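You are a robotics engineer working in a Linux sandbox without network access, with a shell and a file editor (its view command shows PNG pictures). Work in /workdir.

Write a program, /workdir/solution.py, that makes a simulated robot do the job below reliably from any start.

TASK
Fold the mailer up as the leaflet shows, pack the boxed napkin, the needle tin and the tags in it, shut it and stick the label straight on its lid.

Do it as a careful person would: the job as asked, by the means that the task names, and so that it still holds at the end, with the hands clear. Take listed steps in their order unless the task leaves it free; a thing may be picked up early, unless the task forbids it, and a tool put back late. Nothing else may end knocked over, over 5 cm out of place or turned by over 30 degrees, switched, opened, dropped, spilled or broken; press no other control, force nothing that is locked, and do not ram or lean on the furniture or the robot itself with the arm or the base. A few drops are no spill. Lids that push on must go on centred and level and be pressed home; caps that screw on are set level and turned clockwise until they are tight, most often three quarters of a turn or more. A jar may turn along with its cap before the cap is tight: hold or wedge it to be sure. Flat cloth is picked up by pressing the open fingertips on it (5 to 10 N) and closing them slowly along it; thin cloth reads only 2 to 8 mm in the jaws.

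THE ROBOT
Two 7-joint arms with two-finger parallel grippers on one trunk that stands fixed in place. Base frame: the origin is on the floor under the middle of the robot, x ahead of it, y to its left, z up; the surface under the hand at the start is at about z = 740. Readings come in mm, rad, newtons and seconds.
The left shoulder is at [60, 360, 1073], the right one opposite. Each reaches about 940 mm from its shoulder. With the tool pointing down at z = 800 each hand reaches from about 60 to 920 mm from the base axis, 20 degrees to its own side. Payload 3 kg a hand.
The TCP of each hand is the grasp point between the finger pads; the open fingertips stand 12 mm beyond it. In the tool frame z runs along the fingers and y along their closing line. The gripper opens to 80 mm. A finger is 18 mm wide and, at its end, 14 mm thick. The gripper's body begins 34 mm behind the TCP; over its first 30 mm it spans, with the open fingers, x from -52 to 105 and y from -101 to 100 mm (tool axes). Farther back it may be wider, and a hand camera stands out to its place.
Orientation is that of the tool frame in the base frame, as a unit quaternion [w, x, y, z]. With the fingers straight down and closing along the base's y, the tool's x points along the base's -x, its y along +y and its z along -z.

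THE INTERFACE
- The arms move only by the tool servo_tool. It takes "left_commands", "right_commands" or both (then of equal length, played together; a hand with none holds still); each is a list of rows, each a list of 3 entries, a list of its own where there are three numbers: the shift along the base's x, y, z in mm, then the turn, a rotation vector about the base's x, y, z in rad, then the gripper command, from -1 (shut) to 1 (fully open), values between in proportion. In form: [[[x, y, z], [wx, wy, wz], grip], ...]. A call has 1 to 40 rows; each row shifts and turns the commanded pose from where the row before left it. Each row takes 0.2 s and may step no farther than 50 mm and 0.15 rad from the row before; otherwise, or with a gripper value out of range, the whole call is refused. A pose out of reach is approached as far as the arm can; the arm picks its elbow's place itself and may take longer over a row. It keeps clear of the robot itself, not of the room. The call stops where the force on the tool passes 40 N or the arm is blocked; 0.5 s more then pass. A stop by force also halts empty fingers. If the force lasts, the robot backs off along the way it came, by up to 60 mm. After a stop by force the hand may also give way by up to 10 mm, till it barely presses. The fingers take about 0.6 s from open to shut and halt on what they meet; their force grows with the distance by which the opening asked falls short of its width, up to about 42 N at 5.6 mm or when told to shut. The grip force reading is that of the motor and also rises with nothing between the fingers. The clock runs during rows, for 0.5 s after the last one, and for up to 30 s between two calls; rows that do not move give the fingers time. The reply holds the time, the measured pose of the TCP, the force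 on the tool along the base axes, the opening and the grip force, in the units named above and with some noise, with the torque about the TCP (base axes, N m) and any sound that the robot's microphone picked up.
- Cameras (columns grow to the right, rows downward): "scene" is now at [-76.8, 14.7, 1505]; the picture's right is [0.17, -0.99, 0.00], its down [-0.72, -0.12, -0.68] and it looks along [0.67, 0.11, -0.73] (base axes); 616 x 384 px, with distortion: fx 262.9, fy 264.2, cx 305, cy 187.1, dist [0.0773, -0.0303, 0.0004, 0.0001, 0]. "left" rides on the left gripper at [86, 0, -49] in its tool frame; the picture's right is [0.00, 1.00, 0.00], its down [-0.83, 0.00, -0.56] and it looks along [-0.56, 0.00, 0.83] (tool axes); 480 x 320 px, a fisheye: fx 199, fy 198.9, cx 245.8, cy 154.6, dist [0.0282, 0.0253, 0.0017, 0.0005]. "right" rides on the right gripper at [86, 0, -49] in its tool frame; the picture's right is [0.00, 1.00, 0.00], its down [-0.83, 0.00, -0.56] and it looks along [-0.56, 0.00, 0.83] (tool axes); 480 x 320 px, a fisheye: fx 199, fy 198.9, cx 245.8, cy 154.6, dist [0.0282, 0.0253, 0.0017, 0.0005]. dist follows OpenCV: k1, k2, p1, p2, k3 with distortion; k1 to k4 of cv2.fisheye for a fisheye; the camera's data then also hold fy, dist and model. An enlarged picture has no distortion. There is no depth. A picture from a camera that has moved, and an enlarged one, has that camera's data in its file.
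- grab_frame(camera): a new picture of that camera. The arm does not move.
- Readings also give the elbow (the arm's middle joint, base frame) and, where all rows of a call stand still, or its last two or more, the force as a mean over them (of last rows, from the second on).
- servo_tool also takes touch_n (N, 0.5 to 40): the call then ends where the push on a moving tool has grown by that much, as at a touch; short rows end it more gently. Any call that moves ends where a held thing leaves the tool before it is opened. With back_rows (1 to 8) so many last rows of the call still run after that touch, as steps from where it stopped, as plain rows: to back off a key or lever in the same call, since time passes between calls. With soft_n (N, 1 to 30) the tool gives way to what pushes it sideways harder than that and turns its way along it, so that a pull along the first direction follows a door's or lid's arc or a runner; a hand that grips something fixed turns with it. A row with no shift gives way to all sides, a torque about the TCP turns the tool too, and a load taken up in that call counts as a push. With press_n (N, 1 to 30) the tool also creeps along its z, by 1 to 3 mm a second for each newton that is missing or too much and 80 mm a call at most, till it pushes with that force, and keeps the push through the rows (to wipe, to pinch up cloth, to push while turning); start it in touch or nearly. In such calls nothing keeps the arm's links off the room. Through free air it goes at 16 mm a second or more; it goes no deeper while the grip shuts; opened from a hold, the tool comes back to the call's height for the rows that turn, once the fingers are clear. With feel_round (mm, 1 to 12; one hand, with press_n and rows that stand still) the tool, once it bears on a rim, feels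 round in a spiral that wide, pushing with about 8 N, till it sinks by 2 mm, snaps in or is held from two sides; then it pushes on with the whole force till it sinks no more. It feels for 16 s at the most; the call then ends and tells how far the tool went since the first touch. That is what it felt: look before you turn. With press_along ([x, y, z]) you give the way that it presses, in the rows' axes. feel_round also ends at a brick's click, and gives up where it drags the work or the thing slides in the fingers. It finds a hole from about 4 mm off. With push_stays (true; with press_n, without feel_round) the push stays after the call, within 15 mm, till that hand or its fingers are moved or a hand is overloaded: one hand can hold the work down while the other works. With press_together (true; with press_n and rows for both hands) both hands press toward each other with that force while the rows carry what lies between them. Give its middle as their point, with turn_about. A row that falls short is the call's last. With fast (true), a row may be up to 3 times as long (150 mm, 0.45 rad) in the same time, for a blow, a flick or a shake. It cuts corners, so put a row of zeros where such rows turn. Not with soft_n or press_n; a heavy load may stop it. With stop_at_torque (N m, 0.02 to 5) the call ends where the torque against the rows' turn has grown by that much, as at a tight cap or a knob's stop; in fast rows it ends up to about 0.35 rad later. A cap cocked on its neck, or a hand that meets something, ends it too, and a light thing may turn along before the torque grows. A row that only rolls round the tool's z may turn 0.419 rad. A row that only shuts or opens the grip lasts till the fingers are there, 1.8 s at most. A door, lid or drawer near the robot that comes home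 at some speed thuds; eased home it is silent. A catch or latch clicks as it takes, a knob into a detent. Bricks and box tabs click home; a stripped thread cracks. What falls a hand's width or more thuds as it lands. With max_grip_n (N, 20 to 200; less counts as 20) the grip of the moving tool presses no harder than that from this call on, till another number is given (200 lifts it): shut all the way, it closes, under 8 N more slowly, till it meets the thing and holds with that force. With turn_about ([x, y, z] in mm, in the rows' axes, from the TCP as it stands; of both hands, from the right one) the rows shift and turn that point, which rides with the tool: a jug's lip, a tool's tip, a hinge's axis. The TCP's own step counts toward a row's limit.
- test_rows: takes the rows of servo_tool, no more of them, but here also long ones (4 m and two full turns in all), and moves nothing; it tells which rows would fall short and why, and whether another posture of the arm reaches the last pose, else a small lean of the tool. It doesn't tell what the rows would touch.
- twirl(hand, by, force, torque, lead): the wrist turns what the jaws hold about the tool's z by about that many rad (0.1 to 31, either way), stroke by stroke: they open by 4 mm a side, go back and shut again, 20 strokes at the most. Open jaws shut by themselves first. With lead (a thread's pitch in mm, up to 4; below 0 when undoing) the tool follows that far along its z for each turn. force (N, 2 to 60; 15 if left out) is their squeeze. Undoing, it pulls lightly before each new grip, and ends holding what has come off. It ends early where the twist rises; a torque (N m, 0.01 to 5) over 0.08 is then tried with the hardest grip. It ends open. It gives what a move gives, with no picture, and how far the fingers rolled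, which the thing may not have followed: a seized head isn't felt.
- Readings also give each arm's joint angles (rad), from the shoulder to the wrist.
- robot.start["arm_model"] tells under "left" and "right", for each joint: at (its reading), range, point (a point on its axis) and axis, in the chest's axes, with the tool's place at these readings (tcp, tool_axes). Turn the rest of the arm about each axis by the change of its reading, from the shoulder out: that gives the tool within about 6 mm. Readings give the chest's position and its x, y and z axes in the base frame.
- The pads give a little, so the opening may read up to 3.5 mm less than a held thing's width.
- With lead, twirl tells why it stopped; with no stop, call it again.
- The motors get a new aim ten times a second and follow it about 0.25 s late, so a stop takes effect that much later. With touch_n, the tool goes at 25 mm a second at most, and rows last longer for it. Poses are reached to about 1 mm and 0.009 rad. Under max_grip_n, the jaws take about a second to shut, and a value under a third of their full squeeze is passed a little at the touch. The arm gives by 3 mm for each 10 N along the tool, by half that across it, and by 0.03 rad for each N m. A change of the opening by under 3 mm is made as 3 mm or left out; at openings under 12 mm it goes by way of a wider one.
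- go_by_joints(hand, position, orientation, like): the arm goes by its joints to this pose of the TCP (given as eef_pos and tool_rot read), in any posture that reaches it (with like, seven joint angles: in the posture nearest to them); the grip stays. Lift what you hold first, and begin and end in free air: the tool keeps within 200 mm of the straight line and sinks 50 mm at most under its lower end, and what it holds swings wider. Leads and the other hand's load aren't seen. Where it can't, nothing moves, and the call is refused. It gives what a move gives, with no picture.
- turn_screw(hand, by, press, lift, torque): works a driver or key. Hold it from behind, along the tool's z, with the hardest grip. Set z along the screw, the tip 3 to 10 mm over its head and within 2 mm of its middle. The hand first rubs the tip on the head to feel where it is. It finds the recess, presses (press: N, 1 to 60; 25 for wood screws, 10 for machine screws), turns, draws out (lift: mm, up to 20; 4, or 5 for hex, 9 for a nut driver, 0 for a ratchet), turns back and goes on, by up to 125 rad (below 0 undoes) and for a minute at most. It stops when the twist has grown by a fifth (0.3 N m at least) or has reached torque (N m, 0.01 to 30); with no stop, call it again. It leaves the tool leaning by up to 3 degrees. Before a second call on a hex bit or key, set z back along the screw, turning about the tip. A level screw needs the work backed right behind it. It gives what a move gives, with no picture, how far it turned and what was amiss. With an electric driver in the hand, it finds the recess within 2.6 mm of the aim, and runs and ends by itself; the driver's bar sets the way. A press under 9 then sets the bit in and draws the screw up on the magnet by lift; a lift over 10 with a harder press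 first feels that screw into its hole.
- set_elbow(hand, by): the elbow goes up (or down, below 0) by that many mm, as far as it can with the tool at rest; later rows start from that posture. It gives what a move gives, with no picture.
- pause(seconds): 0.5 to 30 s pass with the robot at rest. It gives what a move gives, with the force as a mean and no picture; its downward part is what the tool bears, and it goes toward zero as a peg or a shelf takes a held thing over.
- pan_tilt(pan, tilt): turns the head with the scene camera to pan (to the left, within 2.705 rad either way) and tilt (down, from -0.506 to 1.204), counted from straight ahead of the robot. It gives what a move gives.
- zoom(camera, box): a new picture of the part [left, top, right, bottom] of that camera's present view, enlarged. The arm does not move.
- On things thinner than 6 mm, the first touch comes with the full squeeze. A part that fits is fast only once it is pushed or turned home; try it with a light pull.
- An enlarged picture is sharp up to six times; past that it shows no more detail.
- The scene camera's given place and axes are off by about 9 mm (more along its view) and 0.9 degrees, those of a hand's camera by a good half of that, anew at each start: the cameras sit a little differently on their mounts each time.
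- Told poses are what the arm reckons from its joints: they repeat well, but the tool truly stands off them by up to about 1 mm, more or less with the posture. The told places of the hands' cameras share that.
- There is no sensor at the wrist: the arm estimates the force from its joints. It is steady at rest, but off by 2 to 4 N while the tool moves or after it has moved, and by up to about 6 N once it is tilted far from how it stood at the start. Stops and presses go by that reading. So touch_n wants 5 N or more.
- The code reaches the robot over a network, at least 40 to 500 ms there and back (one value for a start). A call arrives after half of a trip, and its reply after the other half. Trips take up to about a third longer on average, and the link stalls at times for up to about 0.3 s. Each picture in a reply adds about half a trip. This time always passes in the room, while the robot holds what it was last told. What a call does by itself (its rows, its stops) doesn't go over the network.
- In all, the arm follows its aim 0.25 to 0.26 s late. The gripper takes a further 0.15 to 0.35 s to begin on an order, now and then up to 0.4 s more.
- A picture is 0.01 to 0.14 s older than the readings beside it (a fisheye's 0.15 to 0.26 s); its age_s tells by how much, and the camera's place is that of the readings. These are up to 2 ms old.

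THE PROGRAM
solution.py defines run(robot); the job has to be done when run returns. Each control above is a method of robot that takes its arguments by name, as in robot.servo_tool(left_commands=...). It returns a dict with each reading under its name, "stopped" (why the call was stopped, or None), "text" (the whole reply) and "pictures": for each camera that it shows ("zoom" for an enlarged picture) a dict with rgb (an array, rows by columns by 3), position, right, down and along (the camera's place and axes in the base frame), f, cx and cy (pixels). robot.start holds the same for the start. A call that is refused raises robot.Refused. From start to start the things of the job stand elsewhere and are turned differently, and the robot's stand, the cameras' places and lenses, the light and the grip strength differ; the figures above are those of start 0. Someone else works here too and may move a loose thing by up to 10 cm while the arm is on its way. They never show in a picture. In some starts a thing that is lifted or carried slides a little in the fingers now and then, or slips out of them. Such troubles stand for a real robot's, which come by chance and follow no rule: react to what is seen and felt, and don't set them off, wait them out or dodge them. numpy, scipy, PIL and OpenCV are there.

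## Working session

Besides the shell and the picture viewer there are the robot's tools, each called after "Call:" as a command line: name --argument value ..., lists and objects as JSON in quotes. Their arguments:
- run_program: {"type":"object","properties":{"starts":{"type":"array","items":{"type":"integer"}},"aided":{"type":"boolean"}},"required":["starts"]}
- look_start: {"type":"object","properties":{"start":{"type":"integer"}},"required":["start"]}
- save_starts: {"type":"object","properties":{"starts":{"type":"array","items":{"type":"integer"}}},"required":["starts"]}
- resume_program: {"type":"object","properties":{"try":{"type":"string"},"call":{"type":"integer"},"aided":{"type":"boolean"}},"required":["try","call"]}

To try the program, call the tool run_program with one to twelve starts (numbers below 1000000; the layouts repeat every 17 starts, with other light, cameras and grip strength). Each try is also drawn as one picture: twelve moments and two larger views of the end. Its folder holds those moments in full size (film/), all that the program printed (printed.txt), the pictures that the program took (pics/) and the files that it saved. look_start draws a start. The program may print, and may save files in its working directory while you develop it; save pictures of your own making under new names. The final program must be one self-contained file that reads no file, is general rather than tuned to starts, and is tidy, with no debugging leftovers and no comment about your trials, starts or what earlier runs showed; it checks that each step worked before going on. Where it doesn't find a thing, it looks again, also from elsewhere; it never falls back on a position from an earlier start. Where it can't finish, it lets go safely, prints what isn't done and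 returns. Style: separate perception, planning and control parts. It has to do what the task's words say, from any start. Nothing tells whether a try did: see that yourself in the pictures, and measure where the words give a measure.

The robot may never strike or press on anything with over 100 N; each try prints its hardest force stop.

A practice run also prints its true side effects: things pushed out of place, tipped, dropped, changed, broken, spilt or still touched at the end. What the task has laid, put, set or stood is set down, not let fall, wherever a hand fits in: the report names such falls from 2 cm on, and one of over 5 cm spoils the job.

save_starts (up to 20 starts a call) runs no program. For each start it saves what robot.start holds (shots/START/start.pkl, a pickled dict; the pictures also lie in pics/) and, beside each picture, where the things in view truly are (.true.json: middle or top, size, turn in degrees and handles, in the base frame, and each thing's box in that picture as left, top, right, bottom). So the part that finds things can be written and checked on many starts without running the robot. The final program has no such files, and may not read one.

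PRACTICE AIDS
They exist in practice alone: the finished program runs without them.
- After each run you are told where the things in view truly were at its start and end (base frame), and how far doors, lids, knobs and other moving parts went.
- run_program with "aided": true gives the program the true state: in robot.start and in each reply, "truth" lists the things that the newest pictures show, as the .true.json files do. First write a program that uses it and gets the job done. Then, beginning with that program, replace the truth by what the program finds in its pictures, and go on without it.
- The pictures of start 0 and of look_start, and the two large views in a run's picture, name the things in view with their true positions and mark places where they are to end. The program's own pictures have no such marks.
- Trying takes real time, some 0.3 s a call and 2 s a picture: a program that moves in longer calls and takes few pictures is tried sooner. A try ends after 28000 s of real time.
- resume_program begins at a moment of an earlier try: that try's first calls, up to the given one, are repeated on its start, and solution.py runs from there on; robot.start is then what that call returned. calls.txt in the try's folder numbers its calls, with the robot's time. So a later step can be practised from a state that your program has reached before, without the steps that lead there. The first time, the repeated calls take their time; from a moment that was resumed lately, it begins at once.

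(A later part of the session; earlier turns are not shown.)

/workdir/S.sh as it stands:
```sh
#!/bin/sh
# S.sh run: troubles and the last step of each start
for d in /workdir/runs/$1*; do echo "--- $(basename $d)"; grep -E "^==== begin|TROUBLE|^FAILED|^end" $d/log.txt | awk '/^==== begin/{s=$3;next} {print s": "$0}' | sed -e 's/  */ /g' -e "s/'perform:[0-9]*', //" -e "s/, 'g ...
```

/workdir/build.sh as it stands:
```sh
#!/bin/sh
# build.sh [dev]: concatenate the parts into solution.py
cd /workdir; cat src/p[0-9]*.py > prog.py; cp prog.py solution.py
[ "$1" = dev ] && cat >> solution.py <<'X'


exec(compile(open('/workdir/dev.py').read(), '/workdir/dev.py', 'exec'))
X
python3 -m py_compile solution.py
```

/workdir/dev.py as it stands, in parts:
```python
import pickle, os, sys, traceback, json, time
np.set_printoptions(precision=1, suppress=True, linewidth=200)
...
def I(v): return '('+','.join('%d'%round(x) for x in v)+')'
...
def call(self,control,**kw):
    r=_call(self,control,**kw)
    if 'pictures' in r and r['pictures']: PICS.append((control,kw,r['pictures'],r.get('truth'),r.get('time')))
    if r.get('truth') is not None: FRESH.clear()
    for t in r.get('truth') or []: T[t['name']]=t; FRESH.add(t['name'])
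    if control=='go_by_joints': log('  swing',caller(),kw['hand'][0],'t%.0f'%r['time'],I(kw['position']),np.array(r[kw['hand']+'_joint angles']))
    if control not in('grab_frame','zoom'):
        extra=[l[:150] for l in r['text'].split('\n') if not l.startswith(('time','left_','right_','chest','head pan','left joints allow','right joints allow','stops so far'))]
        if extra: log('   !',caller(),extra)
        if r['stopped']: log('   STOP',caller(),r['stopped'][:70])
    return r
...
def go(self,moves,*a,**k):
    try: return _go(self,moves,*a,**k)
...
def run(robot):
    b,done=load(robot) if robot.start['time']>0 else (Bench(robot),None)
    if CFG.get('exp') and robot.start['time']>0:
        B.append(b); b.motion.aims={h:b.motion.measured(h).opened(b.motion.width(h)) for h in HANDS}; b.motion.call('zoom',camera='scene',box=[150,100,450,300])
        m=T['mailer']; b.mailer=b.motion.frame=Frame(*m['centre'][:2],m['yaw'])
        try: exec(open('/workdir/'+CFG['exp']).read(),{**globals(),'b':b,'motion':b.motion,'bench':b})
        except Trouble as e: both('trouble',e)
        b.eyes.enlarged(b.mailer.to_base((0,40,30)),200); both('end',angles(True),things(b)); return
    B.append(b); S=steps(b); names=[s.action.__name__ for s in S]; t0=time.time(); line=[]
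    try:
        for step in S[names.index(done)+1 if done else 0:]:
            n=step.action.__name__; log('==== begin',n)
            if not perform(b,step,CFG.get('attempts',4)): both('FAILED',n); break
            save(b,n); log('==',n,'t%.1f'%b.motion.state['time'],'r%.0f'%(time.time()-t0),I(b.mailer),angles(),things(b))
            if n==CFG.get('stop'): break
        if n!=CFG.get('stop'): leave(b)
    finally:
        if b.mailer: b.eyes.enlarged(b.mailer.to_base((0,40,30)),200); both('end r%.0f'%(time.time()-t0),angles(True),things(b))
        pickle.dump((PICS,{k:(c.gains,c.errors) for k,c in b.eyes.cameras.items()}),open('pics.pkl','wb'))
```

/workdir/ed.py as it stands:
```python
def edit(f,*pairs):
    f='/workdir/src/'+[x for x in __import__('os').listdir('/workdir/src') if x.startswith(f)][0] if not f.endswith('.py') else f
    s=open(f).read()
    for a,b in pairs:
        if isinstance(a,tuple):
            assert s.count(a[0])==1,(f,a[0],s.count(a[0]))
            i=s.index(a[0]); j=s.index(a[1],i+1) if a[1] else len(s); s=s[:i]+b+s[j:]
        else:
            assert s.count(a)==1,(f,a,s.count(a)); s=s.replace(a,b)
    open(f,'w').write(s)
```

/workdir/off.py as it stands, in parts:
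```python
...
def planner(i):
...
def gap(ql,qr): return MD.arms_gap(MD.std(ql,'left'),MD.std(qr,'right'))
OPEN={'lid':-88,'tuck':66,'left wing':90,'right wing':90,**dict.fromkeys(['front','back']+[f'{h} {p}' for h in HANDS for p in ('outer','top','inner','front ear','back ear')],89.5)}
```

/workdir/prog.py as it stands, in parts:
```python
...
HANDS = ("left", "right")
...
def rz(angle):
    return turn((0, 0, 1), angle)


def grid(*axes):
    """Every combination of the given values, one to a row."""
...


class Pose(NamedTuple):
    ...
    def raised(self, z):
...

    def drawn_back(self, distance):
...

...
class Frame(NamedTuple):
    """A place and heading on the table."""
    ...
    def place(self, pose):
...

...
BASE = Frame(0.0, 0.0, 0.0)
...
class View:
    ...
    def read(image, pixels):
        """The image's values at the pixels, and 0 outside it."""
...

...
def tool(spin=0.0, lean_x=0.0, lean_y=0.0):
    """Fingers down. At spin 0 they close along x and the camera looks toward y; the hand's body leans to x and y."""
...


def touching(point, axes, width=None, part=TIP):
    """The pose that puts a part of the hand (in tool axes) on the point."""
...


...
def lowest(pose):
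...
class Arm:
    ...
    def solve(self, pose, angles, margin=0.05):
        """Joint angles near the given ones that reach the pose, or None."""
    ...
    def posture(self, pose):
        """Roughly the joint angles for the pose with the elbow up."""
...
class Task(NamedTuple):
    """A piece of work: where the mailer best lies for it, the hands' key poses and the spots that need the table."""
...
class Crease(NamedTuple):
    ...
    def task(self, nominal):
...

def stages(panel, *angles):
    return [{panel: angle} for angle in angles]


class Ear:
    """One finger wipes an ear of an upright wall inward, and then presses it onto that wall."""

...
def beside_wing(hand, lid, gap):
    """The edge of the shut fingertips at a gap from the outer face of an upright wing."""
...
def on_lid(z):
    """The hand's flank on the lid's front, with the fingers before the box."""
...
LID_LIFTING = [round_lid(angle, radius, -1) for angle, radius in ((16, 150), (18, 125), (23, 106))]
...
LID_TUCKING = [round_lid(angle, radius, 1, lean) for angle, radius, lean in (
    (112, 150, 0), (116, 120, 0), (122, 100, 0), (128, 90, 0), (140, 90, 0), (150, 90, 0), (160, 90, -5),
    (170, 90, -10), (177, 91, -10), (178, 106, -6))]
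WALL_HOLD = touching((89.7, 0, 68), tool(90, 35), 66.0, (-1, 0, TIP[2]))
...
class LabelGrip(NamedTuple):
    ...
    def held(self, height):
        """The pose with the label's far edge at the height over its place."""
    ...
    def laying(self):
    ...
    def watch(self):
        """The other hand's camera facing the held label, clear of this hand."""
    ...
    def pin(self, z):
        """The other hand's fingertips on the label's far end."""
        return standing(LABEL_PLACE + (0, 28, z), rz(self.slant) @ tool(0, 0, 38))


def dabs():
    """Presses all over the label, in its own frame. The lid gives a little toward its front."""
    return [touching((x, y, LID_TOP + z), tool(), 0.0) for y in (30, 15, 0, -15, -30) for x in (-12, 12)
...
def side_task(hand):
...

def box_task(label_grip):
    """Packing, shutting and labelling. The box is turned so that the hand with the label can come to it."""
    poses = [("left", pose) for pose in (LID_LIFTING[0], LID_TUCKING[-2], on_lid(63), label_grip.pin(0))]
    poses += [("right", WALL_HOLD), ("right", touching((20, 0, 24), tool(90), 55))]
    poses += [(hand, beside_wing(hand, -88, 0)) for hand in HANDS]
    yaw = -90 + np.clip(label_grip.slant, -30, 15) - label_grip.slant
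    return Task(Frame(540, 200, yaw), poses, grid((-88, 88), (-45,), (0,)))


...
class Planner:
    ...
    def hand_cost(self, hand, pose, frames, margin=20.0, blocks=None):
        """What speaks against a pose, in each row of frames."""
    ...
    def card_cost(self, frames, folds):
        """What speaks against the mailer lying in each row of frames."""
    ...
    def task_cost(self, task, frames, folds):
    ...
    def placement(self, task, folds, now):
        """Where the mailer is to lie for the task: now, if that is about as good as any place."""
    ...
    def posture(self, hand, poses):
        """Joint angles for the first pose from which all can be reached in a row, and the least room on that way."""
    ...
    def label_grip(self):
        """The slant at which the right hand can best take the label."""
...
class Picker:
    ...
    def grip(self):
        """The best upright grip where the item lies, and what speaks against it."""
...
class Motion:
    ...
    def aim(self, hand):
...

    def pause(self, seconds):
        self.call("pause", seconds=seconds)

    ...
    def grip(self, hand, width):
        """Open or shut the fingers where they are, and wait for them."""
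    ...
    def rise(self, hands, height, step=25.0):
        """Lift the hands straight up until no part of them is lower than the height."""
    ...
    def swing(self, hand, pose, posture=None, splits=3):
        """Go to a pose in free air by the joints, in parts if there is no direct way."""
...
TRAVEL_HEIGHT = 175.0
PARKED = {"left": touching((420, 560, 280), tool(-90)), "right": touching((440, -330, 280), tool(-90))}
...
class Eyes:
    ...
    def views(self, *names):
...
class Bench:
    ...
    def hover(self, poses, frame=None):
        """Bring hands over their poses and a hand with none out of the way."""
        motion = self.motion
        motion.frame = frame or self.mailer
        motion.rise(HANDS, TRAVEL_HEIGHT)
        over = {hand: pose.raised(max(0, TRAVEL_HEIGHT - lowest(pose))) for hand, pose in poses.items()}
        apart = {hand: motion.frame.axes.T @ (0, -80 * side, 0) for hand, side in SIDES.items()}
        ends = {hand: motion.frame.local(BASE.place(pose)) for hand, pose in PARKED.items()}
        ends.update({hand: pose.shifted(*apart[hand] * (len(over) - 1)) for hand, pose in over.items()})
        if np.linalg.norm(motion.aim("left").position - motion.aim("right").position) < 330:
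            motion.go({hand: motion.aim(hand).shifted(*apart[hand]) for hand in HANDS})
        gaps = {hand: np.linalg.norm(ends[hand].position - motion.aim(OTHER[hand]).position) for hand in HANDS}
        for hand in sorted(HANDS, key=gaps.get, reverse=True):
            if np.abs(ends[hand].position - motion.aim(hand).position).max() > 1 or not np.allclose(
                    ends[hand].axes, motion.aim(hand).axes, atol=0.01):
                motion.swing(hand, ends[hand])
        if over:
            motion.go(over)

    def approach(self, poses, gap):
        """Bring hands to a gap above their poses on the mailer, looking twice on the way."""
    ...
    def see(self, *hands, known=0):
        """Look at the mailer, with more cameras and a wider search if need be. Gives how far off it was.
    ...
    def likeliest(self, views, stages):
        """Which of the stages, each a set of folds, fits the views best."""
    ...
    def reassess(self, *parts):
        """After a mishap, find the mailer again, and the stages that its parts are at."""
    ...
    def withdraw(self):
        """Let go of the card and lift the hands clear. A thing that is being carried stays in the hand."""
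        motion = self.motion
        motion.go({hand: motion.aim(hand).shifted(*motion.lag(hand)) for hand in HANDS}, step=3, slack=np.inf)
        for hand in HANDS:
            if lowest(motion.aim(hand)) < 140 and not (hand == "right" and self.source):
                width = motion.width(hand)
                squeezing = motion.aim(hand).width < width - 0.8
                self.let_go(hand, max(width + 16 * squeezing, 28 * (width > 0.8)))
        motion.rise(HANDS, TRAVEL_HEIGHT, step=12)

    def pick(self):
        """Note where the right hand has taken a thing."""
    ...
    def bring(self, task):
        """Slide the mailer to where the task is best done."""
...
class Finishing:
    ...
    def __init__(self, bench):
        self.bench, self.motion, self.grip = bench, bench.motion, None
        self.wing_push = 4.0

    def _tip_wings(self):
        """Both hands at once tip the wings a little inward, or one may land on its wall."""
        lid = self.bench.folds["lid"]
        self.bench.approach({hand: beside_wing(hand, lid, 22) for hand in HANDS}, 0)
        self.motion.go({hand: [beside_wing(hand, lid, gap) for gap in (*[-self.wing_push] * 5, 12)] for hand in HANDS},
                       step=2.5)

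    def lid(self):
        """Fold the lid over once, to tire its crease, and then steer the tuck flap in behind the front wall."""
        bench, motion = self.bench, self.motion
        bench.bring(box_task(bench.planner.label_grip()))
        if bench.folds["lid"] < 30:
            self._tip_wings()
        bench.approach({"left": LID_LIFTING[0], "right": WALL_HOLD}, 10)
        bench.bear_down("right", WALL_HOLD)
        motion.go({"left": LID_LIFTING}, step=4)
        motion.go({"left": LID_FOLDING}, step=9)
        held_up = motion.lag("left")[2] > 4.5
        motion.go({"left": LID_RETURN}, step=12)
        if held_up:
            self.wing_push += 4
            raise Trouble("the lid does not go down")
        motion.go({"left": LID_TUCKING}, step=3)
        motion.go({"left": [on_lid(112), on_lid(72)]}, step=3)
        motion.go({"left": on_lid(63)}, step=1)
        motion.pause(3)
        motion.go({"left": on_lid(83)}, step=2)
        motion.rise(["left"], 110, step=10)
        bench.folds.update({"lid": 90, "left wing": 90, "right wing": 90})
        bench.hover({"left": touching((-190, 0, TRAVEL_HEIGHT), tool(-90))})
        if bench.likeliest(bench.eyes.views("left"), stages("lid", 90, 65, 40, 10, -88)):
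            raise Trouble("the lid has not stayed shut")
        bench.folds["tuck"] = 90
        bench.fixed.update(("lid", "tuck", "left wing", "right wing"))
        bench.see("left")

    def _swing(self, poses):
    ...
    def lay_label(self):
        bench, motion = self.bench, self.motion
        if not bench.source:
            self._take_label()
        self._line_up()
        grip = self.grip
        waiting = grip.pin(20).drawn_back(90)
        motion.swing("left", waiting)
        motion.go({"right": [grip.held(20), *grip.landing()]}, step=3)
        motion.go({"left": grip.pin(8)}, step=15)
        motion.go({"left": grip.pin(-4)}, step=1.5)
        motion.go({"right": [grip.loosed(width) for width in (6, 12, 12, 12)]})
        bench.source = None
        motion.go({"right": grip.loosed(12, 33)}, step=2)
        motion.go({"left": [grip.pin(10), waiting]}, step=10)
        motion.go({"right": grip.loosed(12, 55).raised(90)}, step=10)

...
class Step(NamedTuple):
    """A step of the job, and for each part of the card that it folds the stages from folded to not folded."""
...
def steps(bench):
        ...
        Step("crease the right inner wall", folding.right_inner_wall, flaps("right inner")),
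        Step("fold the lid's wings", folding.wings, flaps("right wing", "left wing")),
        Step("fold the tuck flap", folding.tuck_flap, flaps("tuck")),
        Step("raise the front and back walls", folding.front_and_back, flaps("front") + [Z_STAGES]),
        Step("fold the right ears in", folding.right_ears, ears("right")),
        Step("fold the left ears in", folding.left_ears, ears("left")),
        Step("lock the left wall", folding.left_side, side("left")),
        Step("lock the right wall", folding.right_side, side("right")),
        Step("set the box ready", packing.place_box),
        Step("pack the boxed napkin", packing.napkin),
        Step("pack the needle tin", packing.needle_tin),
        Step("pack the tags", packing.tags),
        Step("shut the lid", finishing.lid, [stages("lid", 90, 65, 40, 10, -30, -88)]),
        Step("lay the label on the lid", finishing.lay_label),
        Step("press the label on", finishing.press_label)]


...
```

```bash
cd /workdir && python3 - <<'E'
from ed import edit
edit('p4',('''    poses = [("left", pose) for pose in (LID_LIFTING[0], LID_TUCKING[-2], on_lid(63), label_grip.pin(0))]
    poses += [("right", WALL_HOLD), ("right", touching((20, 0, 24), tool(90), 55))]
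    poses += [(hand, beside_wing(hand, -88, 0)) for hand in HANDS]
    yaw = -90 + np.clip(label_grip.slant, -30, 15) - label_grip.slant
''','''    poses = [("left", pose) for pose in (LID_LIFTING[0], LID_TUCKING[-2], on_lid(63))]
    poses += [("left", pose) for pose in (label_grip.watch(), label_grip.waiting(), label_grip.pin(0))]
    poses += [("right", WALL_HOLD), ("right", touching((20, 0, 24), tool(90), 55))]
    yaw = -90 + np.clip(label_grip.slant, -25, 15) - label_grip.slant
'''),
('''def box_task(label_grip):''','''def wings_task():
    poses = [(hand, beside_wing(hand, -88, 22)) for hand in HANDS]
    return Task(Frame(530, 210, -90), poses, grid((-88, 88), (-35,), (0,)))


def box_task(label_grip):'''),
('''rz(self.slant) @ tool(0, 0, 38))
''','''rz(self.slant) @ tool(0, 0, 38))

    def waiting(self):
        return self.pin(20).drawn_back(75)
'''),
('''def stages(panel, *angles):
    return [{panel: angle} for angle in angles]
''','''def stages(panel, *angles):
    return [{panel: angle} for angle in angles]


LID_STAGES = stages("lid", 90, 65, 40, 10, -30, -88)
'''))
edit('p8',(('''    def _tip_wings(self):''','''        bench.approach({"left": LID_LIFTING[0]'''),'''    def _tip_wings(self):
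        """Both hands at once tip the wings a little inward, or one may land on its wall."""
        lid = self.bench.folds["lid"]
        self.bench.approach({hand: beside_wing(hand, lid, 22) for hand in HANDS}, 0)
        self.motion.go({hand: [beside_wing(hand, lid, gap) for gap in (*[-self.wing_push] * 5, 12)] for hand in HANDS},
                       step=2.5)
        self.wings_catch = False

    def set_wings(self):
        self.bench.bring(wings_task())
        self._tip_wings()

    def lid(self):
        """Fold the lid over once, to tire its crease, and then steer the tuck flap in behind the front wall."""
        bench, motion = self.bench, self.motion
        if bench.folds["lid"] < -60:
            bench.bring(box_task(bench.planner.label_grip()))
        if self.wings_catch and bench.folds["lid"] < 60:
            self._tip_wings()
'''),
('''        self.wing_push = 4.0
''','''        self.wing_push, self.wings_catch = 4.0, True
'''),
('''            self.wing_push += 4
''','''            self.wing_push, self.wings_catch = self.wing_push + 4, True
'''),
('''        bench.hover({"left": touching((-190, 0, TRAVEL_HEIGHT), tool(-90))})
        if bench.likeliest(bench.eyes.views("left"), stages("lid", 90, 65, 40, 10, -88)):
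''','''        bench.reassess(LID_STAGES)
        if bench.folds["lid"] < 90:
'''),
('''        bench.fixed.update(("lid", "tuck", "left wing", "right wing"))
        bench.see("left")
''','''        bench.fixed.update(("lid", "tuck", "left wing", "right wing"))
'''),
('''        waiting = grip.pin(20).drawn_back(90)
        motion.swing("left", waiting)
''','''        motion.swing("left", grip.waiting())
'''),
('''[grip.pin(10), waiting]''','''[grip.pin(10), grip.waiting()]'''))
edit('p9',('''        Step("set the box ready"''','''        Step("tip the lid's wings in", finishing.set_wings),
        Step("set the box ready"'''),('''[stages("lid", 90, 65, 40, 10, -30, -88)]''','''[LID_STAGES]'''))
edit('p7',('''        motion.rise(HANDS, TRAVEL_HEIGHT, step=12)

''','''        lift = TRAVEL_HEIGHT - min(lowest(motion.aim(hand)) for hand in HANDS)
        if lift > 2 and motion.hands_close():
            motion.go({hand: motion.aim(hand).raised(lift) for hand in HANDS}, step=12)
        motion.rise(HANDS, TRAVEL_HEIGHT, step=12)

'''),
('''        if np.linalg.norm(motion.aim("left").position - motion.aim("right").position) < 330:
''','''        if motion.hands_close():
'''))
edit('p6',('''    def pause(self, seconds):''','''    def hands_close(self):
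        return np.linalg.norm(self.aims["left"].position - self.aims["right"].position) < 330

    def pause(self, seconds):'''))
s=open('dev.py').read()
s=s.replace("PICS=[]","PICS=open('pics.pkl','wb')").replace("PICS.append((control,kw,r['pictures'],r.get('truth'),r.get('time')))","pickle.dump((control,kw,r['pictures'],r.get('truth'),r.get('time')),PICS)")
s=s.replace("        pickle.dump((PICS,{k:(c.gains,c.errors) for k,c in b.eyes.cameras.items()}),open('pics.pkl','wb'))\n","        pickle.dump({k:(c.gains,c.errors) for k,c in b.eyes.cameras.items()},PICS); PICS.flush()\n")
s=s.replace("'r%.0f'%(time.time()-t0),I(b.mailer)","'r%.0f'%(time.time()-t0),'m%d'%(resource.getrusage(0).ru_maxrss//1024),I(b.mailer)").replace("import pickle, os,","import resource, pickle, os,")
open('dev.py','w').write(s)
E
./build.sh dev; cat > x2.py <<'E'
from off import *
import resource
np.set_printoptions(precision=1,suppress=True,linewidth=200)
for i in (0,3,8,9,14,1,4,7,11):
    pl,T,real=planner(i); g=pl.label_grip(); now=pl.placement(side_task('right'),OPEN,Frame(500,210,-60)); w=pl.placement(wings_task(),OPEN,now)
    t=box_task(g); f=pl.placement(t,OPEN,w); L,R=pl.arms['left'],pl.arms['right']
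    out=f'{i} sl{g.slant} side{np.round(now).astype(int)} w{"=" if w is now else np.round(w).astype(int)} c{pl.task_cost(wings_task(),np.array([w]),OPEN)[0]:.1f} box{np.round(f).astype(int)} dir{f.yaw+90+g.slant:.0f} c{pl.task_cost(t,np.array([f]),OPEN)[0]:.1f}'
    last=L.solve(BASE.place(PARKED['left']),L.posture(BASE.place(PARKED['left'])))
    q,room=pl.posture('right',[f.place(p) for p in g.laying()]); qr=R.solve(f.place(g.held(20)),q); out+=f' room{room:.2f}'
    for n,p in (('watch',g.watch()),('wait',g.waiting()),('pin',g.pin(-4))):
        P_=f.place(p); ql=L.solve(P_,L.posture(P_))
        if ql is None: out+=f' {n}:X'; continue
        out+=f' {n}: way{min(gap(last+(ql-last)*s,qr) for s in np.linspace(0,1,12)):.0f} r{L.room(ql):.2f}'; last=ql
    print(out)
print(resource.getrusage(0).ru_maxrss//1024)
E
python3 x2.py
```

```text
0 sl-55 side[530 210 -90] w= c0.0 box[540 200 -60] dir-25 c0.0 room0.53 watch: way101 r0.61 wait: way57 r0.74 pin: way57 r0.80
3 sl-45 side[530 210 -90] w= c0.0 box[548 200 -70] dir-25 c0.0 room0.55 watch: way100 r0.56 wait: way52 r0.65 pin: way52 r0.78
8 sl-45 side[530 210 -90] w= c0.0 box[548 200 -70] dir-25 c0.0 room0.55 watch: way99 r0.56 wait: way52 r0.65 pin: way52 r0.78Traceback (most recent call last):
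  File "/workdir/x2.py", line 9, in <module>
    q,room=pl.posture('right',[f.place(p) for p in g.laying()]); qr=R.solve(f.place(g.held(20)),q); out+=f' room{room:.2f}'
                                                                    ~~~~~~~^^^^^^^^^^^^^^^^^^^^^^^
  File "/workdir/prog.py", line 665, in solve
    angles = np.clip(angles, low, high)
    return _wrapfunc(a, 'clip', a_min, a_max, out=out, **kwargs)
    return _wrapit(obj, method, *args, **kwds)
    result = getattr(arr, method)(*args, **kwds)
    return um.clip(a, min, max, out=out, **kwargs)
           ~~~~~~~^^^^^^^^^^^^^^^^^^^^^^^^^^^^^^^^
TypeError: '>=' not supported between instances of 'NoneType' and 'float'
```

```bash
cd /workdir && cat > x2.py <<'E'
from off import *
np.set_printoptions(precision=1,suppress=True,linewidth=200)
pl,T,real=planner(9); g=pl.label_grip(); now=pl.placement(side_task('right'),OPEN,Frame(500,210,-60)); w=pl.placement(wings_task(),OPEN,now)
t=box_task(g); f=pl.placement(t,OPEN,w); print(now,w,f,g)
for f in (f,(580,200,-60),(590,180,-60),(590,160,-55),(580,180,-70),(600,200,-60),(600,170,-50)):
    fr=np.array([f],float); q,room=pl.posture('right',[Frame(*f).place(p) for p in g.laying()])
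    print(np.round(f),'card %.2f'%pl.card_cost(fr,OPEN)[0],np.array([pl.hand_cost(h,p,fr)[0] for h,p in t.poses]), 'tot %.2f'%pl.task_cost(t,fr,OPEN)[0],'room %.2f'%room)
E
python3 x2.py; grep -E "^== " runs/106_start26/log.txt | cut -c1-60
```

```text
Frame(x=np.float64(571.0), y=np.float64(210.0), yaw=np.float64(-90.0)) Frame(x=np.float64(571.0), y=np.float64(210.0), yaw=np.float64(-90.0)) Frame(x=np.float64(565.0), y=np.float64(241.0), yaw=np.float64(-84.0)) LabelGrip(slant=-55, x=-12.222222222222221, y=-30.0)
[565. 241. -84.] card 0.00 [0.  0.  0.  0.1 0.  0.  0.  0. ] tot 0.27 room -1.00
[580 200 -60] card 0.00 [0.  0.  0.  0.1 0.  0.  0.  0. ] tot 1.24 room 0.46
[590 180 -60] card 0.00 [0.  0.  0.  0.8 0.2 0.  0.  0. ] tot 1.29 room 0.51
[590 160 -55] card 0.00 [0.  0.  0.  0.4 0.6 0.  0.  0. ] tot 1.51 room 0.61
[580 180 -70] card 0.00 [0.  0.  0.  1.2 0.  0.  0.  0. ] tot 1.43 room 0.35
[600 200 -60] card 0.00 [0.  0.  0.  1.4 0.4 0.  0.  0. ] tot 1.72 room 0.40
[600 170 -50] card 0.00 [0.  0.  0.  0.3 0.9 0.  0.  0. ] tot 1.35 room 0.61
== survey t49.2 r67 (663,214,-64)  
== left_inner_wall t151.8 r238 (558,208,-88) lt7 li91 
== right_inner_wall t219.5 r375 (556,208,-88) li91 rt5 ri91 
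== wings t360.7 r585 (525,197,-95) li85 lw103 ri90 rw104 
== tuck_flap t466.2 r753 (539,139,-37) T67 li85 lw103 ri87 r
== front_and_back t639.6 r1070 (610,221,-29) F91.0 B83 L-90 
== right_ears t749.3 r1275 (545,201,-65) F73 B68 lt5 li86 lf
== left_ears t844.3 r1443 (536,230,-105) F74 B66 li86 lfe94 
== left_side t990.0 r1885 (558,207,-89) F90.9 L-88 lo90 lt81
== right_side t1122.0 r2448 (554,207,-89) rw84 
== place_box t1156.9 r2534 (590,200,-70)  
== napkin t1238.0 r2699 (589,200,-70) L-88 lw90 rw84  napkin
== needle_tin t1336.3 r2825 (591,202,-69) L-88 lw90 rw84  na
== tags t1418.7 r2926 (589,201,-70) L-88 lw90 rw84  napkin(0
```

```bash
cd /workdir && python3 - <<'E'
from ed import edit
edit('p4',('''    return Task(Frame(540, 200, yaw), poses, grid((-88, 88), (-45,), (0,)))''','''    return Task(Frame(540, 200, yaw), poses, grid((-30, 88), (-40,), (0,)), leeway=4.0)'''),
('''    """A piece of work: where the mailer best lies for it, the hands' key poses and the spots that need the table."""

    nominal: Frame
    poses: list
    borne: list = ()
''','''    """A piece of work: where the mailer best lies for it, the hands' key poses and the spots that need the table.

    The leeway is by how many degrees the mailer may well lie otherwise.
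    """

    nominal: Frame
    poses: list
    borne: list = ()
    leeway: float = 14.0
'''))
edit('p5',("(off / (70, 70, 14))","(off / (70, 70, task.leeway))"))
E
./build.sh dev; cat > x2.py <<'E'
from off import *
import resource
np.set_printoptions(precision=1,suppress=True,linewidth=200)
for i in (0,3,8,9,14,1,4,7,11,2,10,15):
    pl,T,real=planner(i); g=pl.label_grip(); now=pl.placement(side_task('right'),OPEN,Frame(500,210,-60)); w=pl.placement(wings_task(),OPEN,now)
    t=box_task(g); f=pl.placement(t,OPEN,w); L,R=pl.arms['left'],pl.arms['right']
    out=f'{i} sl{g.slant} side{np.round(now).astype(int)} w{"=" if w is now else np.round(w).astype(int)} c{pl.task_cost(wings_task(),np.array([w]),OPEN)[0]:.1f} box{np.round(f).astype(int)} dir{f.yaw+90+g.slant:.0f} c{pl.task_cost(t,np.array([f]),OPEN)[0]:.1f}'
    last=L.solve(BASE.place(PARKED['left']),L.posture(BASE.place(PARKED['left'])))
    q,room=pl.posture('right',[f.place(p) for p in g.laying()]); qr=R.solve(f.place(g.held(20)),q); out+=f' room{room:.2f}'
    for n,p in (('watch',g.watch()),('wait',g.waiting()),('pin',g.pin(-4))):
        P_=f.place(p); ql=L.solve(P_,L.posture(P_))
        if ql is None: out+=f' {n}:X'; continue
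        out+=f' {n}: way{min(gap(last+(ql-last)*s,qr) for s in np.linspace(0,1,12)):.0f} r{L.room(ql):.2f}'; last=ql
    print(out)
print(resource.getrusage(0).ru_maxrss//1024)
E
python3 x2.py
```

```text
0 sl-55 side[530 210 -90] w= c0.0 box[540 200 -60] dir-25 c0.0 room0.53 watch: way101 r0.61 wait: way57 r0.74 pin: way57 r0.80
3 sl-45 side[530 210 -90] w= c0.0 box[540 200 -70] dir-25 c0.0 room0.56 watch: way99 r0.64 wait: way55 r0.73 pin: way53 r0.80
8 sl-45 side[530 210 -90] w= c0.0 box[540 200 -70] dir-25 c0.0 room0.56 watch: way99 r0.64 wait: way55 r0.73 pin: way53 r0.80
9 sl-55 side[571 210 -90] w= c0.0 box[565 200 -60] dir-25 c0.0 room0.49 watch: way99 r0.37 wait: way47 r0.50 pin: way47 r0.74
14 sl-55 side[530 210 -90] w= c0.0 box[524 242 -60] dir-25 c0.0 room0.37 watch: way95 r0.80 wait: way88 r0.88 pin: way56 r0.87
1 sl15 side[521 218 -90] w= c0.0 box[482 234 -90] dir15 c0.0 room0.84 watch: way128 r0.58 wait: way125 r1.01 pin: way61 r0.97
4 sl15 side[530 210 -90] w= c0.0 box[465 200 -90] dir15 c0.0 room0.89 watch: way140 r0.56 wait: way125 r1.03 pin: way62 r0.98
7 sl15 side[530 210 -90] w= c0.0 box[530 210 -90] dir15 c0.0 room0.83 watch: way152 r0.50 wait: way125 r0.89 pin: way61 r0.87
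11 sl-15 side[530 210 -90] w= c0.0 box[530 210 -90] dir-15 c0.0 room0.70 watch: way109 r0.68 wait: way87 r0.83 pin: way61 r0.83
2 sl15 side[530 210 -90] w= c0.0 box[530 210 -90] dir15 c0.0 room0.83 watch: way152 r0.50 wait: way125 r0.89 pin: way61 r0.87
10 sl0 side[530 210 -90] w= c0.1 box[465 217 -90] dir0 c0.0 room0.83 watch: way80 r0.65 wait: way92 r1.00 pin: way65 r0.97
15 sl15 side[521 210 -92] w= c0.0 box[498 200 -90] dir15 c0.0 room0.86 watch: way152 r0.53 wait: way125 r0.96 pin: way62 r0.93
114
```

Call:
resume_program --try "106_start26" --call 744 --aided true

```text
start 26: the program ran to its end; ended at 1748 s after 154 calls; force stops 0; side effects: none; picture: runs/108_start26/film.png
truly, at the start (base frame, mm): mailer middle [663.0, 215.0, 741.0], turned -65.0 degrees; boxed napkin middle [817.0, -197.0, 754.0], turned 78.0 degrees; mailer inside top [667.0, 217.0, 743.0], turned -65.0 degrees; needle tin middle [884.0, -262.0, 754.0], turned 71.0 degrees; tags middle [906.0, -169.0, 754.0], turned 80.0 degrees; label middle [724.0, -174.0, 821.0], turned 76.0 degrees; label feeder middle [680.0, -164.0, 783.0], turned 76.0 degrees; mailer left front ear middle [543.0, 277.0, 741.0], turned to -0.0 degrees (shut 90.0, open 0.0); mailer front wall middle [588.0, 180.0, 741.0], turned to 0.0 degrees (shut 90.0, open 0.0); mailer left outer wall middle [612.0, 325.0, 741.0], turned to -0.0 degrees (shut 90.0, open 0.0); mailer left wall top middle [596.0, 357.0, 741.0], turned to -0.0 degrees (shut 90.0, open 0.0); mailer right front ear middle [635.0, 83.0, 741.0], turned to -0.0 degrees (shut 90.0, open 0.0); mailer left inner wall middle [581.0, 389.0, 741.0], turned to -0.0 degrees (shut 90.0, open 0.0); order board middle [774.0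, -186.0, 743.0], turned 76.0 degrees; mailer left back ear middle [692.0, 348.0, 741.0], turned to 0.0 degrees (shut 90.0, open 0.0); mailer right outer wall middle [715.0, 106.0, 741.0], turned to -0.0 degrees (shut 90.0, open 0.0)
truly, at the end (base frame, mm): mailer middle [567.0, 199.0, 741.0], turned -61.0 degrees; label middle [577.0, 181.0, 806.0], turned -63.0 degrees; mailer left wall top middle [525.0, 274.0, 807.0], turned to 79.2 degrees (shut 90.0, open 0.0); label feeder middle [680.0, -163.0, 783.0], turned 77.0 degrees; mailer left outer wall middle [523.0, 277.0, 774.0], turned to 89.7 degrees (shut 90.0, open 0.0); mailer left inner wall middle [527.0, 270.0, 776.0], turned to 100.0 degrees (shut 90.0, open 0.0); mailer left lid wing middle [532.0, 264.0, 781.0], turned to 99.5 degrees (shut 90.0, open 0.0); mailer left front ear middle [500.0, 259.0, 773.0], turned to 89.5 degrees (shut 90.0, open 0.0)
truly, parts that move: mailer left front ear turns from 90 (shut) to 0 (open) degrees: -0 at the start, -0 to 89.5 on the way, 89.5 at the end; mailer front wall turns from 90 (shut) to 0 (open) degrees: 0 at the start, 0 to 90.2 on the way, 89.2 at the end; mailer left outer wall turns from 90 (shut) to 0 (open) degrees: -0 at the start, -0 to 89.7 on the way, 89.7 at the end; mailer left wall top turns from 90 (shut) to 0 (open) degrees: -0 at the start, -0 to 79.8 on the way, 79.2 at the end; mailer right front ear turns from 90 (shut) to 0 (open) degrees: -0 at the start, -0 to 89.5 on the way, 89.5 at the end; mailer left inner wall turns from 90 (shut) to 0 (open) degrees: -0 at the start, -0 to 100 on the way, 100 at the end; mailer left back ear turns from 90 (shut) to 0 (open) degrees: 0 at the start, 0 to 89.5 on the way, 89.5 at the end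; mailer right outer wall turns from 90 (shut) to 0 (open) degrees: -0 at the start, -0 to 89.9 on the way, 89.6 at the end
end r775 F89.2 B91.2 L92 T88 lo90 lt79 li100 lfe90 lbe90 lw100 ro90 rt81 ri98 rfe90 rbe89 rw94  napkin(4,4,11)y1.0 le tin(-1,6,27)y2.0 tags(-2,4,43)y1.0 label(22,4,66)y-2.0t3
```

```bash
cd /workdir; cat mem.log | tail -4; ./S.sh 108; grep -E "^== |LIKE|FIND" runs/108_start26/log.txt | cut -c1-170; grep -A14 "_line_up" runs/108_start26/log.txt | grep -v swing | sed 's/napkin.*tags([^)]*)y[-0-9.]*//' | cut -c1-190 | tail -24
```

```text
--- 108_start26
lay_label: TROUBLE ('go_by_joints was refused: it found no way there; nothing moved',) ['lay_label:2342', '_line_up:2321', '_swing:2296', 'swing:1515', 'call:1388'] F89.9 B90.4 L90 T89 lo90 lt79 li100
press_label: end r775 F89.2 B91.2 L92 T88 lo90 lt79 li100 lfe90 lbe90 lw100 ro90 rt81 ri98 rfe90 rbe89 rw94 napkin(4,4,11)y1.0 le tin(-1,6,27)y2.0 tags(-2,4,43)y1.0 label(22,4,66)y-2.0t3
== set_wings t1459.8 r83 m123 (554,210,-89) L-88 T66 lw100 rw94  napkin(0,1,11)y0.0 le tin(-5,3,27)y1.0 tags(-5,1,43)y0.0
  LIKE reassess:1745 lid [90] true 90 {'90': 0, '65': -1106, '40': -3138, '10': -6409, '-30': -14357, '-88': -16981}
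  LIKE reassess:1745 lid [90] true 90 {'90': 0, '65': -1106, '40': -3147, '10': -6410, '-30': -14355, '-88': -16976}
  LIKE confirm:1732 lid [90] true 90 {'90': 0, '40': -2461, '10': -2327, '-30': -6583, '-88': -8680}
== lid t1582.0 r401 m161 (563,198,-61) L90 T89 lw100 rw94  napkin(2,2,11)y1.0 le tin(-3,3,27)y2.0 tags(-3,2,43)y1.0
  FIND _spot:1689 label (724,-174,78) score 0.81 err[1.3 0. ] yaw-0.6 z81 0.0s
  FIND _spot:1690 label (724,-174,77) score 0.82 err[1.2 0.3] yaw-0.3 z81 0.0s
  FIND _spot:1691 label (724,-174,77) score 0.82 err[1.2 0.3] yaw-0.3 z81 0.0s
  FIND still_there:1717 label (724,-175,78) score 0.80 err[1.7 0.1] yaw-0.6 z81 0.0s
  FIND _line_up:2331 label (2,2,0) score 0.72 err[585.6 181.1] yaw-62.3 z115 0.0s
== lay_label t1661.5 r639 m161 (563,198,-61) L92 T88 lw100 rw94  napkin(2,3,11)y1.0 le tin(-3,4,27)y1.0 tags(-4,2,43)y1.0 label(20,3,66)y-2.0t3
  FIND _see_label:2357 label (575,180,-62) score 0.85 err[-1.9  1.4] yaw-0.6 z66 0.0s
  FIND _see_label:2357 label (576,179,-62) score 0.90 err[-1.3  2. ] yaw-0.8 z66 0.0s
== press_label t1740.3 r767 m163 (563,198,-60) L92 T88 lw100 rw94  napkin(4,4,11)y1.0 le tin(-1,6,27)y2.0 tags(-2,4,43)y1.0 label(22,4,66)y-2.0t3
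  _line_up:2320          t1619 r at(419,-35,228) lag(-1,-1,0) F(2,-6,0) w0 | lw100 rw94 
  _line_up:2322          t1628 r at(13,-3,136) lag(0,0,0) F(0,-3,0) w0 | L90 T89 lw100 rw94  label(20,15,115)y0.0t48
  SEE see:1663 2 (563,198,-61) sup 241 mis 0.01 err[-1.5  2.3] yaw-0.4 
  _line_up:2326          t1634 r at(14,-3,136) lag(0,0,0) F(-1,-3,-2) w0 l at(81,97,156) lag(1,0,0) F(-1,3,-1) w0 | L90 T89 lw100 rw94  label(21,15,116)y0.0t48
  FIND _line_up:2331 label (2,2,0) score 0.72 err[585.6 181.1] yaw-62.3 z115 0.0s
  lay_label:2345         t1644 r at(14,-19,85) lag(0,1,-1) F(1,-3,2) w0 | L90 T89 lw100 rw94  label(21,7,80)y-1.0t11
  lay_label:2346         t1646 l at(15,26,81) lag(0,0,0) F(-1,2,-1) w0 | L90 T89 lw100 rw94  label(21,7,80)y-1.0t11
  lay_label:2347         t1649 l at(16,26,74) lag(2,0,4) F(-1,-1,12) w0 | L92 T88 lw100 rw94  label(21,7,79)y-1.0t14
  lay_label:2348         t1650 r at(13,-15,90) lag(-1,0,-1) F(-4,-2,-4) w12 | L92 T88 lw100 rw94  label(21,7,79)y-2.0t23
  lay_label:2350         t1654 r at(15,-49,90) lag(1,0,0) F(2,-2,2) w12 | L92 T88 lw100 rw94  label(20,3,68)y-2.0t3
  lay_label:2351         t1658 l at(52,52,152) lag(0,0,0) F(-3,0,-1) w0 | L92 T88 lw100 rw94  label(20,3,66)y-2.0t3
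  lay_label:2352         t1660 r at(15,-71,180) lag(1,0,-1) F(0,-4,-1) w12 | L92 T88 lw100 rw94  label(20,3,66)y-2.0t3
== lay_label t1661.5 r639 m161 (563,198,-61) L92 T88 lw100 rw94   label(20,3,66)y-2.0t3
==== begin press_label
  hover:1585             t1663 l at(52,52,180) lag(0,0,0) F(-1,3,-1) w0 r at(14,-71,242) lag(1,0,0) F(-1,-3,0) w12 | L92 T88 lw100 rw94  label(20,3,66)y-2.0t3
  hover:1591             t1664 l at(-18,91,180) lag(0,0,-1) F(-3,1,-3) w0 r at(85,-110,242) lag(2,0,-1) F(-1,-2,0) w12 | L92 T88 lw100 rw94  label(20,3,66)y-2.0t3cat: mem.log: No such file or directory
```

```bash
cd /workdir && echo '{}' > cfg.json; ./build.sh dev
cat mem.sh; timeout 14000 ./mem.sh > /dev/null 2>&1 &
sleep 2; cat /workdir/mem.log
```

```text
#!/bin/sh
01:34:43 358 3626 0.00 1 14
```

Call:
run_program --starts '[39,40,41,45,46,47,49,50,42,48,44,43]' --aided true

```text
start 39: the program ran to its end; ended at 1366 s after 806 calls; force stops 1, the hardest at 40 N; side effects: none; picture: runs/109_start39/film.png
truly, at the start (base frame, mm): mailer middle [540.0, 274.0, 741.0], turned -115.0 degrees; boxed napkin middle [523.0, -201.0, 754.0], turned -139.0 degrees; mailer inside top [544.0, 272.0, 743.0], turned -115.0 degrees; needle tin middle [509.0, -109.0, 754.0], turned -146.0 degrees; tags middle [435.0, -169.0, 754.0], turned -137.0 degrees; label middle [583.0, -275.0, 821.0], turned -141.0 degrees; label feeder middle [612.0, -310.0, 783.0], turned -141.0 degrees; order board middle [551.0, -236.0, 743.0], turned -141.0 degrees; mailer front wall middle [464.0, 309.0, 741.0], turned to 0.0 degrees (shut 90.0, open 0.0); mailer right front ear middle [420.0, 211.0, 741.0], turned to -0.0 degrees (shut 90.0, open 0.0); mailer right outer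 wall middle [489.0, 164.0, 741.0], turned to -0.0 degrees (shut 90.0, open 0.0); mailer right wall top middle [473.0, 132.0, 741.0], turned to -0.0 degrees (shut 90.0, open 0.0); mailer back wall middle [616.0, 238.0, 741.0], turned to -0.0 degrees (shut 90.0, open 0.0); mailer right back ear middle [569.0, 141.0, 741.0], turned to 0.0 degrees (shut 90.0, open 0.0); mailer left front ear middle [511.0, 406.0, 741.0], turned to -0.0 degrees (shut 90.0, open 0.0); mailer right inner wall middle [458.0, 100.0, 741.0], turned to -0.0 degrees (shut 90.0, open 0.0)
truly, at the end (base frame, mm): mailer middle [497.0, 197.0, 741.0], turned -90.0 degrees; label middle [500.0, 177.0, 806.0], turned -90.0 degrees; label feeder middle [612.0, -310.0, 783.0], turned -141.0 degrees; order board middle [551.0, -236.0, 743.0], turned -141.0 degrees; mailer left wall top middle [497.0, 283.0, 807.0], turned to 78.9 degrees (shut 90.0, open 0.0); mailer left outer wall middle [497.0, 286.0, 774.0], turned to 89.7 degrees (shut 90.0, open 0.0); mailer left inner wall middle [497.0, 279.0, 776.0], turned to 100.3 degrees (shut 90.0, open 0.0); mailer left lid wing middle [499.0, 272.0, 781.0], turned to 95.3 degrees (shut 90.0, open 0.0); mailer lid middle [498.0, 197.0, 804.0], turned to 91.5 degrees (shut 90.0, open 0.0); mailer front wall middle [445.0, 197.0, 774.0], turned to 89.2 degrees (shut 90.0, open 0.0); mailer tuck flap middle [448.0, 197.0, 773.0], turned to 88.1 degrees (shut 90.0, open 0.0)
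truly, parts that move: mailer front wall turns from 90 (shut) to 0 (open) degrees: 0 at the start, 0 to 157.7 on the way, 89.2 at the end; mailer right front ear turns from 90 (shut) to 0 (open) degrees: -0 at the start, -64.1 to 164.1 on the way, 89.6 at the end; mailer right outer wall turns from 90 (shut) to 0 (open) degrees: -0 at the start, -1.7 to 90.5 on the way, 89.7 at the end; mailer right wall top turns from 90 (shut) to 0 (open) degrees: -0 at the start, -0.3 to 80.2 on the way, 77.3 at the end; mailer back wall turns from 90 (shut) to 0 (open) degrees: -0 at the start, -0.1 to 149.6 on the way, 91.2 at the end; mailer right back ear turns from 90 (shut) to 0 (open) degrees: 0 at the start, -16.8 to 160.1 on the way, 89.5 at the end; mailer left front ear turns from 90 (shut) to 0 (open) degrees: -0 at the start, -64.1 to 156.6 on the way, 89.5 at the end; mailer right inner wall turns from 90 (shut) to 0 (open) degrees: -0 at the start, -29 to 154.4 on the way, 101.9 at the end
end r2620 F89.2 B91.2 L92 T88 lo90 lt79 li100 lfe90 lbe90 lw95 ro90 rt77 ri102 rfe90 rbe90 rw97  napkin(5,-2,11)y0.0 le tin(-1,2,27)y1.0 tags(0,0,43)y1.0 label(23,1,66)y0.0t3

start 40: the program ran to its end; ended at 1479 s after 779 calls; force stops 0; side effects: none; picture: runs/109_start40/film.png
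truly, at the start (base frame, mm): mailer middle [561.0, 249.0, 741.0], turned -45.0 degrees; boxed napkin middle [593.0, -126.0, 754.0], turned -173.0 degrees; mailer inside top [564.0, 252.0, 743.0], turned -45.0 degrees; needle tin middle [634.0, -42.0, 754.0], turned -180.0 degrees; tags middle [538.0, -51.0, 754.0], turned -171.0 degrees; label middle [602.0, -222.0, 821.0], turned -175.0 degrees; mailer front wall middle [502.0, 190.0, 741.0], turned to 0.0 degrees (shut 90.0, open 0.0); mailer left front ear middle [427.0, 267.0, 741.0], turned to -0.0 degrees (shut 90.0, open 0.0); label feeder middle [607.0, -267.0, 783.0], turned -175.0 degrees; mailer left outer wall middle [476.0, 334.0, 741.0], turned to -0.0 degrees (shut 90.0, open 0.0); mailer left wall top middle [451.0, 360.0, 741.0], turned to -0.0 degrees (shut 90.0, open 0.0); mailer back wall middle [621.0, 308.0, 741.0], turned to -0.0 degrees (shut 90.0, open 0.0); mailer right front ear middle [579.0, 114.0, 741.0], turned to -0.0 degrees (shut 90.0, open 0.0); mailer left back ear middle [544.0, 383.0, 741.0], turned to 0.0 degrees (shut 90.0, open 0.0); mailer right outer wall middle [647.0, 163.0, 741.0], turned to -0.0 degrees (shut 90.0, open 0.0); mailer left inner wall middle [426.0, 385.0, 741.0], turned to -0.0 degrees (shut 90.0, open 0.0)
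truly, at the end (base frame, mm): mailer middle [534.0, 207.0, 741.0], turned -89.0 degrees; label middle [536.0, 188.0, 806.0], turned -89.0 degrees; label feeder middle [607.0, -267.0, 783.0], turned -175.0 degrees; order board middle [598.0, -171.0, 743.0], turned -175.0 degrees; mailer left wall top middle [532.0, 292.0, 807.0], turned to 78.2 degrees (shut 90.0, open 0.0); mailer left outer wall middle [532.0, 295.0, 774.0], turned to 89.7 degrees (shut 90.0, open 0.0); mailer left inner wall middle [532.0, 288.0, 776.0], turned to 101.0 degrees (shut 90.0, open 0.0); mailer left lid wing middle [534.0, 281.0, 781.0], turned to 97.4 degrees (shut 90.0, open 0.0); mailer lid middle [534.0, 207.0, 804.0], turned to 91.5 degrees (shut 90.0, open 0.0); mailer front wall middle [482.0, 206.0, 774.0], turned to 89.2 degrees (shut 90.0, open 0.0); mailer tuck flap middle [485.0, 206.0, 773.0], turned to 88.1 degrees (shut 90.0, open 0.0)
truly, parts that move: mailer front wall turns from 90 (shut) to 0 (open) degrees: 0 at the start, 0 to 153.9 on the way, 89.2 at the end; mailer left front ear turns from 90 (shut) to 0 (open) degrees: -0 at the start, -52.5 to 161.3 on the way, 89.5 at the end; mailer left outer wall turns from 90 (shut) to 0 (open) degrees: -0 at the start, -2.1 to 90.5 on the way, 89.7 at the end; mailer left wall top turns from 90 (shut) to 0 (open) degrees: -0 at the start, -0.4 to 81.1 on the way, 78.2 at the end; mailer back wall turns from 90 (shut) to 0 (open) degrees: -0 at the start, -0.1 to 149 on the way, 91.2 at the end; mailer right front ear turns from 90 (shut) to 0 (open) degrees: -0 at the start, -52.5 to 158.5 on the way, 89.5 at the end; mailer left back ear turns from 90 (shut) to 0 (open) degrees: 0 at the start, -31 to 150.7 on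 the way, 89.5 at the end; mailer right outer wall turns from 90 (shut) to 0 (open) degrees: -0 at the start, -1.9 to 90.5 on the way, 89.6 at the end
end r2755 F89.2 B91.2 L92 T88 lo90 lt78 li101 lfe90 lbe90 lw97 ro90 rt89 ri90 rfe90 rbe90 rw96  napkin(2,2,11)y0.0 le tin(-1,5,27)y1.0 tags(-1,5,43)y1.0 label(20,2,66)y0.0t3

start 41: the program ran to its end; ended at 1341 s after 686 calls; force stops 6, the hardest at 47 N; side effects: none; picture: runs/109_start41/film.png
truly, at the start (base frame, mm): mailer middle [623.0, 246.0, 741.0], turned -88.0 degrees; boxed napkin middle [746.0, -246.0, 754.0], turned -22.0 degrees; mailer inside top [627.0, 246.0, 743.0], turned -88.0 degrees; needle tin middle [670.0, -300.0, 754.0], turned -29.0 degrees; tags middle [757.0, -339.0, 754.0], turned -20.0 degrees; label middle [784.0, -159.0, 821.0], turned -24.0 degrees; mailer front wall middle [539.0, 242.0, 741.0], turned to 0.0 degrees (shut 90.0, open 0.0); mailer right front ear middle [545.0, 135.0, 741.0], turned to -0.0 degrees (shut 90.0, open 0.0); mailer right outer wall middle [628.0, 125.0, 741.0], turned to -0.0 degrees (shut 90.0, open 0.0); mailer right wall top middle [629.0, 89.0, 741.0], turned to -0.0 degrees (shut 90.0, open 0.0); mailer back wall middle [707.0, 249.0, 741.0], turned to -0.0 degrees (shut 90.0, open 0.0); mailer right back ear middle [710.0, 142.0, 741.0], turned to 0.0 degrees (shut 90.0, open 0.0); mailer right inner wall middle [631.0, 54.0, 741.0], turned to -0.0 degrees (shut 90.0, open 0.0); mailer left front ear middle [536.0, 350.0, 741.0], turned to -0.0 degrees (shut 90.0, open 0.0); mailer left outer wall middle [618.0, 367.0, 741.0], turned to -0.0 degrees (shut 90.0, open 0.0); mailer left back ear middle [701.0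, 357.0, 741.0], turned to 0.0 degrees (shut 90.0, open 0.0)
truly, at the end (base frame, mm): mailer middle [527.0, 251.0, 741.0], turned -88.0 degrees; boxed napkin middle [746.0, -246.0, 754.0], turned -22.0 degrees; mailer inside top [531.0, 251.0, 743.0], turned -88.0 degrees; needle tin middle [670.0, -300.0, 754.0], turned -29.0 degrees; tags middle [757.0, -339.0, 754.0], turned -20.0 degrees; label middle [784.0, -159.0, 821.0], turned -24.0 degrees; mailer left wall top middle [524.0, 336.0, 807.0], turned to 76.2 degrees (shut 90.0, open 0.0); mailer left outer wall middle [524.0, 340.0, 774.0], turned to 89.7 degrees (shut 90.0, open 0.0); mailer left inner wall middle [524.0, 332.0, 776.0], turned to 103.0 degrees (shut 90.0, open 0.0); mailer left lid wing middle [624.0, 331.0, 834.0], turned to 90.3 degrees (shut 90.0, open 0.0); mailer left back ear middle [553.0, 337.0, 773.0], turned to 89.5 degrees (shut 90.0, open 0.0); mailer front wall middle [476.0, 249.0, 774.0], turned to 90.4 degrees (shut 90.0, open 0.0); mailer lid middle [629.0, 254.0, 811.0], turned to -84.7 degrees (shut 90.0, open 0.0); mailer back wall middle [579.0, 253.0, 774.0], turned to 89.4 degrees (shut 90.0, open 0.0); mailer tuck flap middle [688.0, 256.0, 842.0], turned to 66.0 degrees (shut 90.0, open 0.0)
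truly, parts that move: mailer front wall turns from 90 (shut) to 0 (open) degrees: 0 at the start, -0.1 to 150.2 on the way, 90.4 at the end; mailer right front ear turns from 90 (shut) to 0 (open) degrees: -0 at the start, -36.1 to 95.5 on the way, 85.2 at the end; mailer right outer wall turns from 90 (shut) to 0 (open) degrees: -0 at the start, -2 to 77.7 on the way, 38.7 at the end; mailer right wall top turns from 90 (shut) to 0 (open) degrees: -0 at the start, -0.2 to 106.1 on the way, 72.2 at the end; mailer back wall turns from 90 (shut) to 0 (open) degrees: -0 at the start, -0.2 to 147.1 on the way, 89.4 at the end; mailer right back ear turns from 90 (shut) to 0 (open) degrees: 0 at the start, -12.4 to 147 on the way, 86.1 at the end; mailer right inner wall turns from 90 (shut) to 0 (open) degrees: -0 at the start, -49.6 to 154.7 on the way, 9.7 at the end; mailer left front ear turns from 90 (shut) to 0 (open) degrees: -0 at the start, -36.1 to 157.3 on the way, 89.5 at the end
Trying to lock the right wall: the tab has not clicked.
Trying to lock the right wall: a move was stopped: stopped in row 11 (right hand): the force on the tool passed its limit at 47 N (the readings are from after the stop); the commanded pose is now the measured one.
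Trying to lock the right wall: a move was stopped: stopped in row 12 (right hand): the force on the tool passed its limit at 42 N (the readings are from after the stop); the commanded pose is now the measured one.
Trying to lock the right wall: a move was stopped: stopped in row 12 (right hand): the force on the tool passed its limit at 40 N (the readings are from after the stop); the commanded pose is now the measured one.
FAILED right_side
end r2738 F90.4 B89.4 L-85 T66 lo90 lt76 li103 lfe90 lbe90 lw90 ro39 rt72 ri10 rfe85 rbe86 rw95

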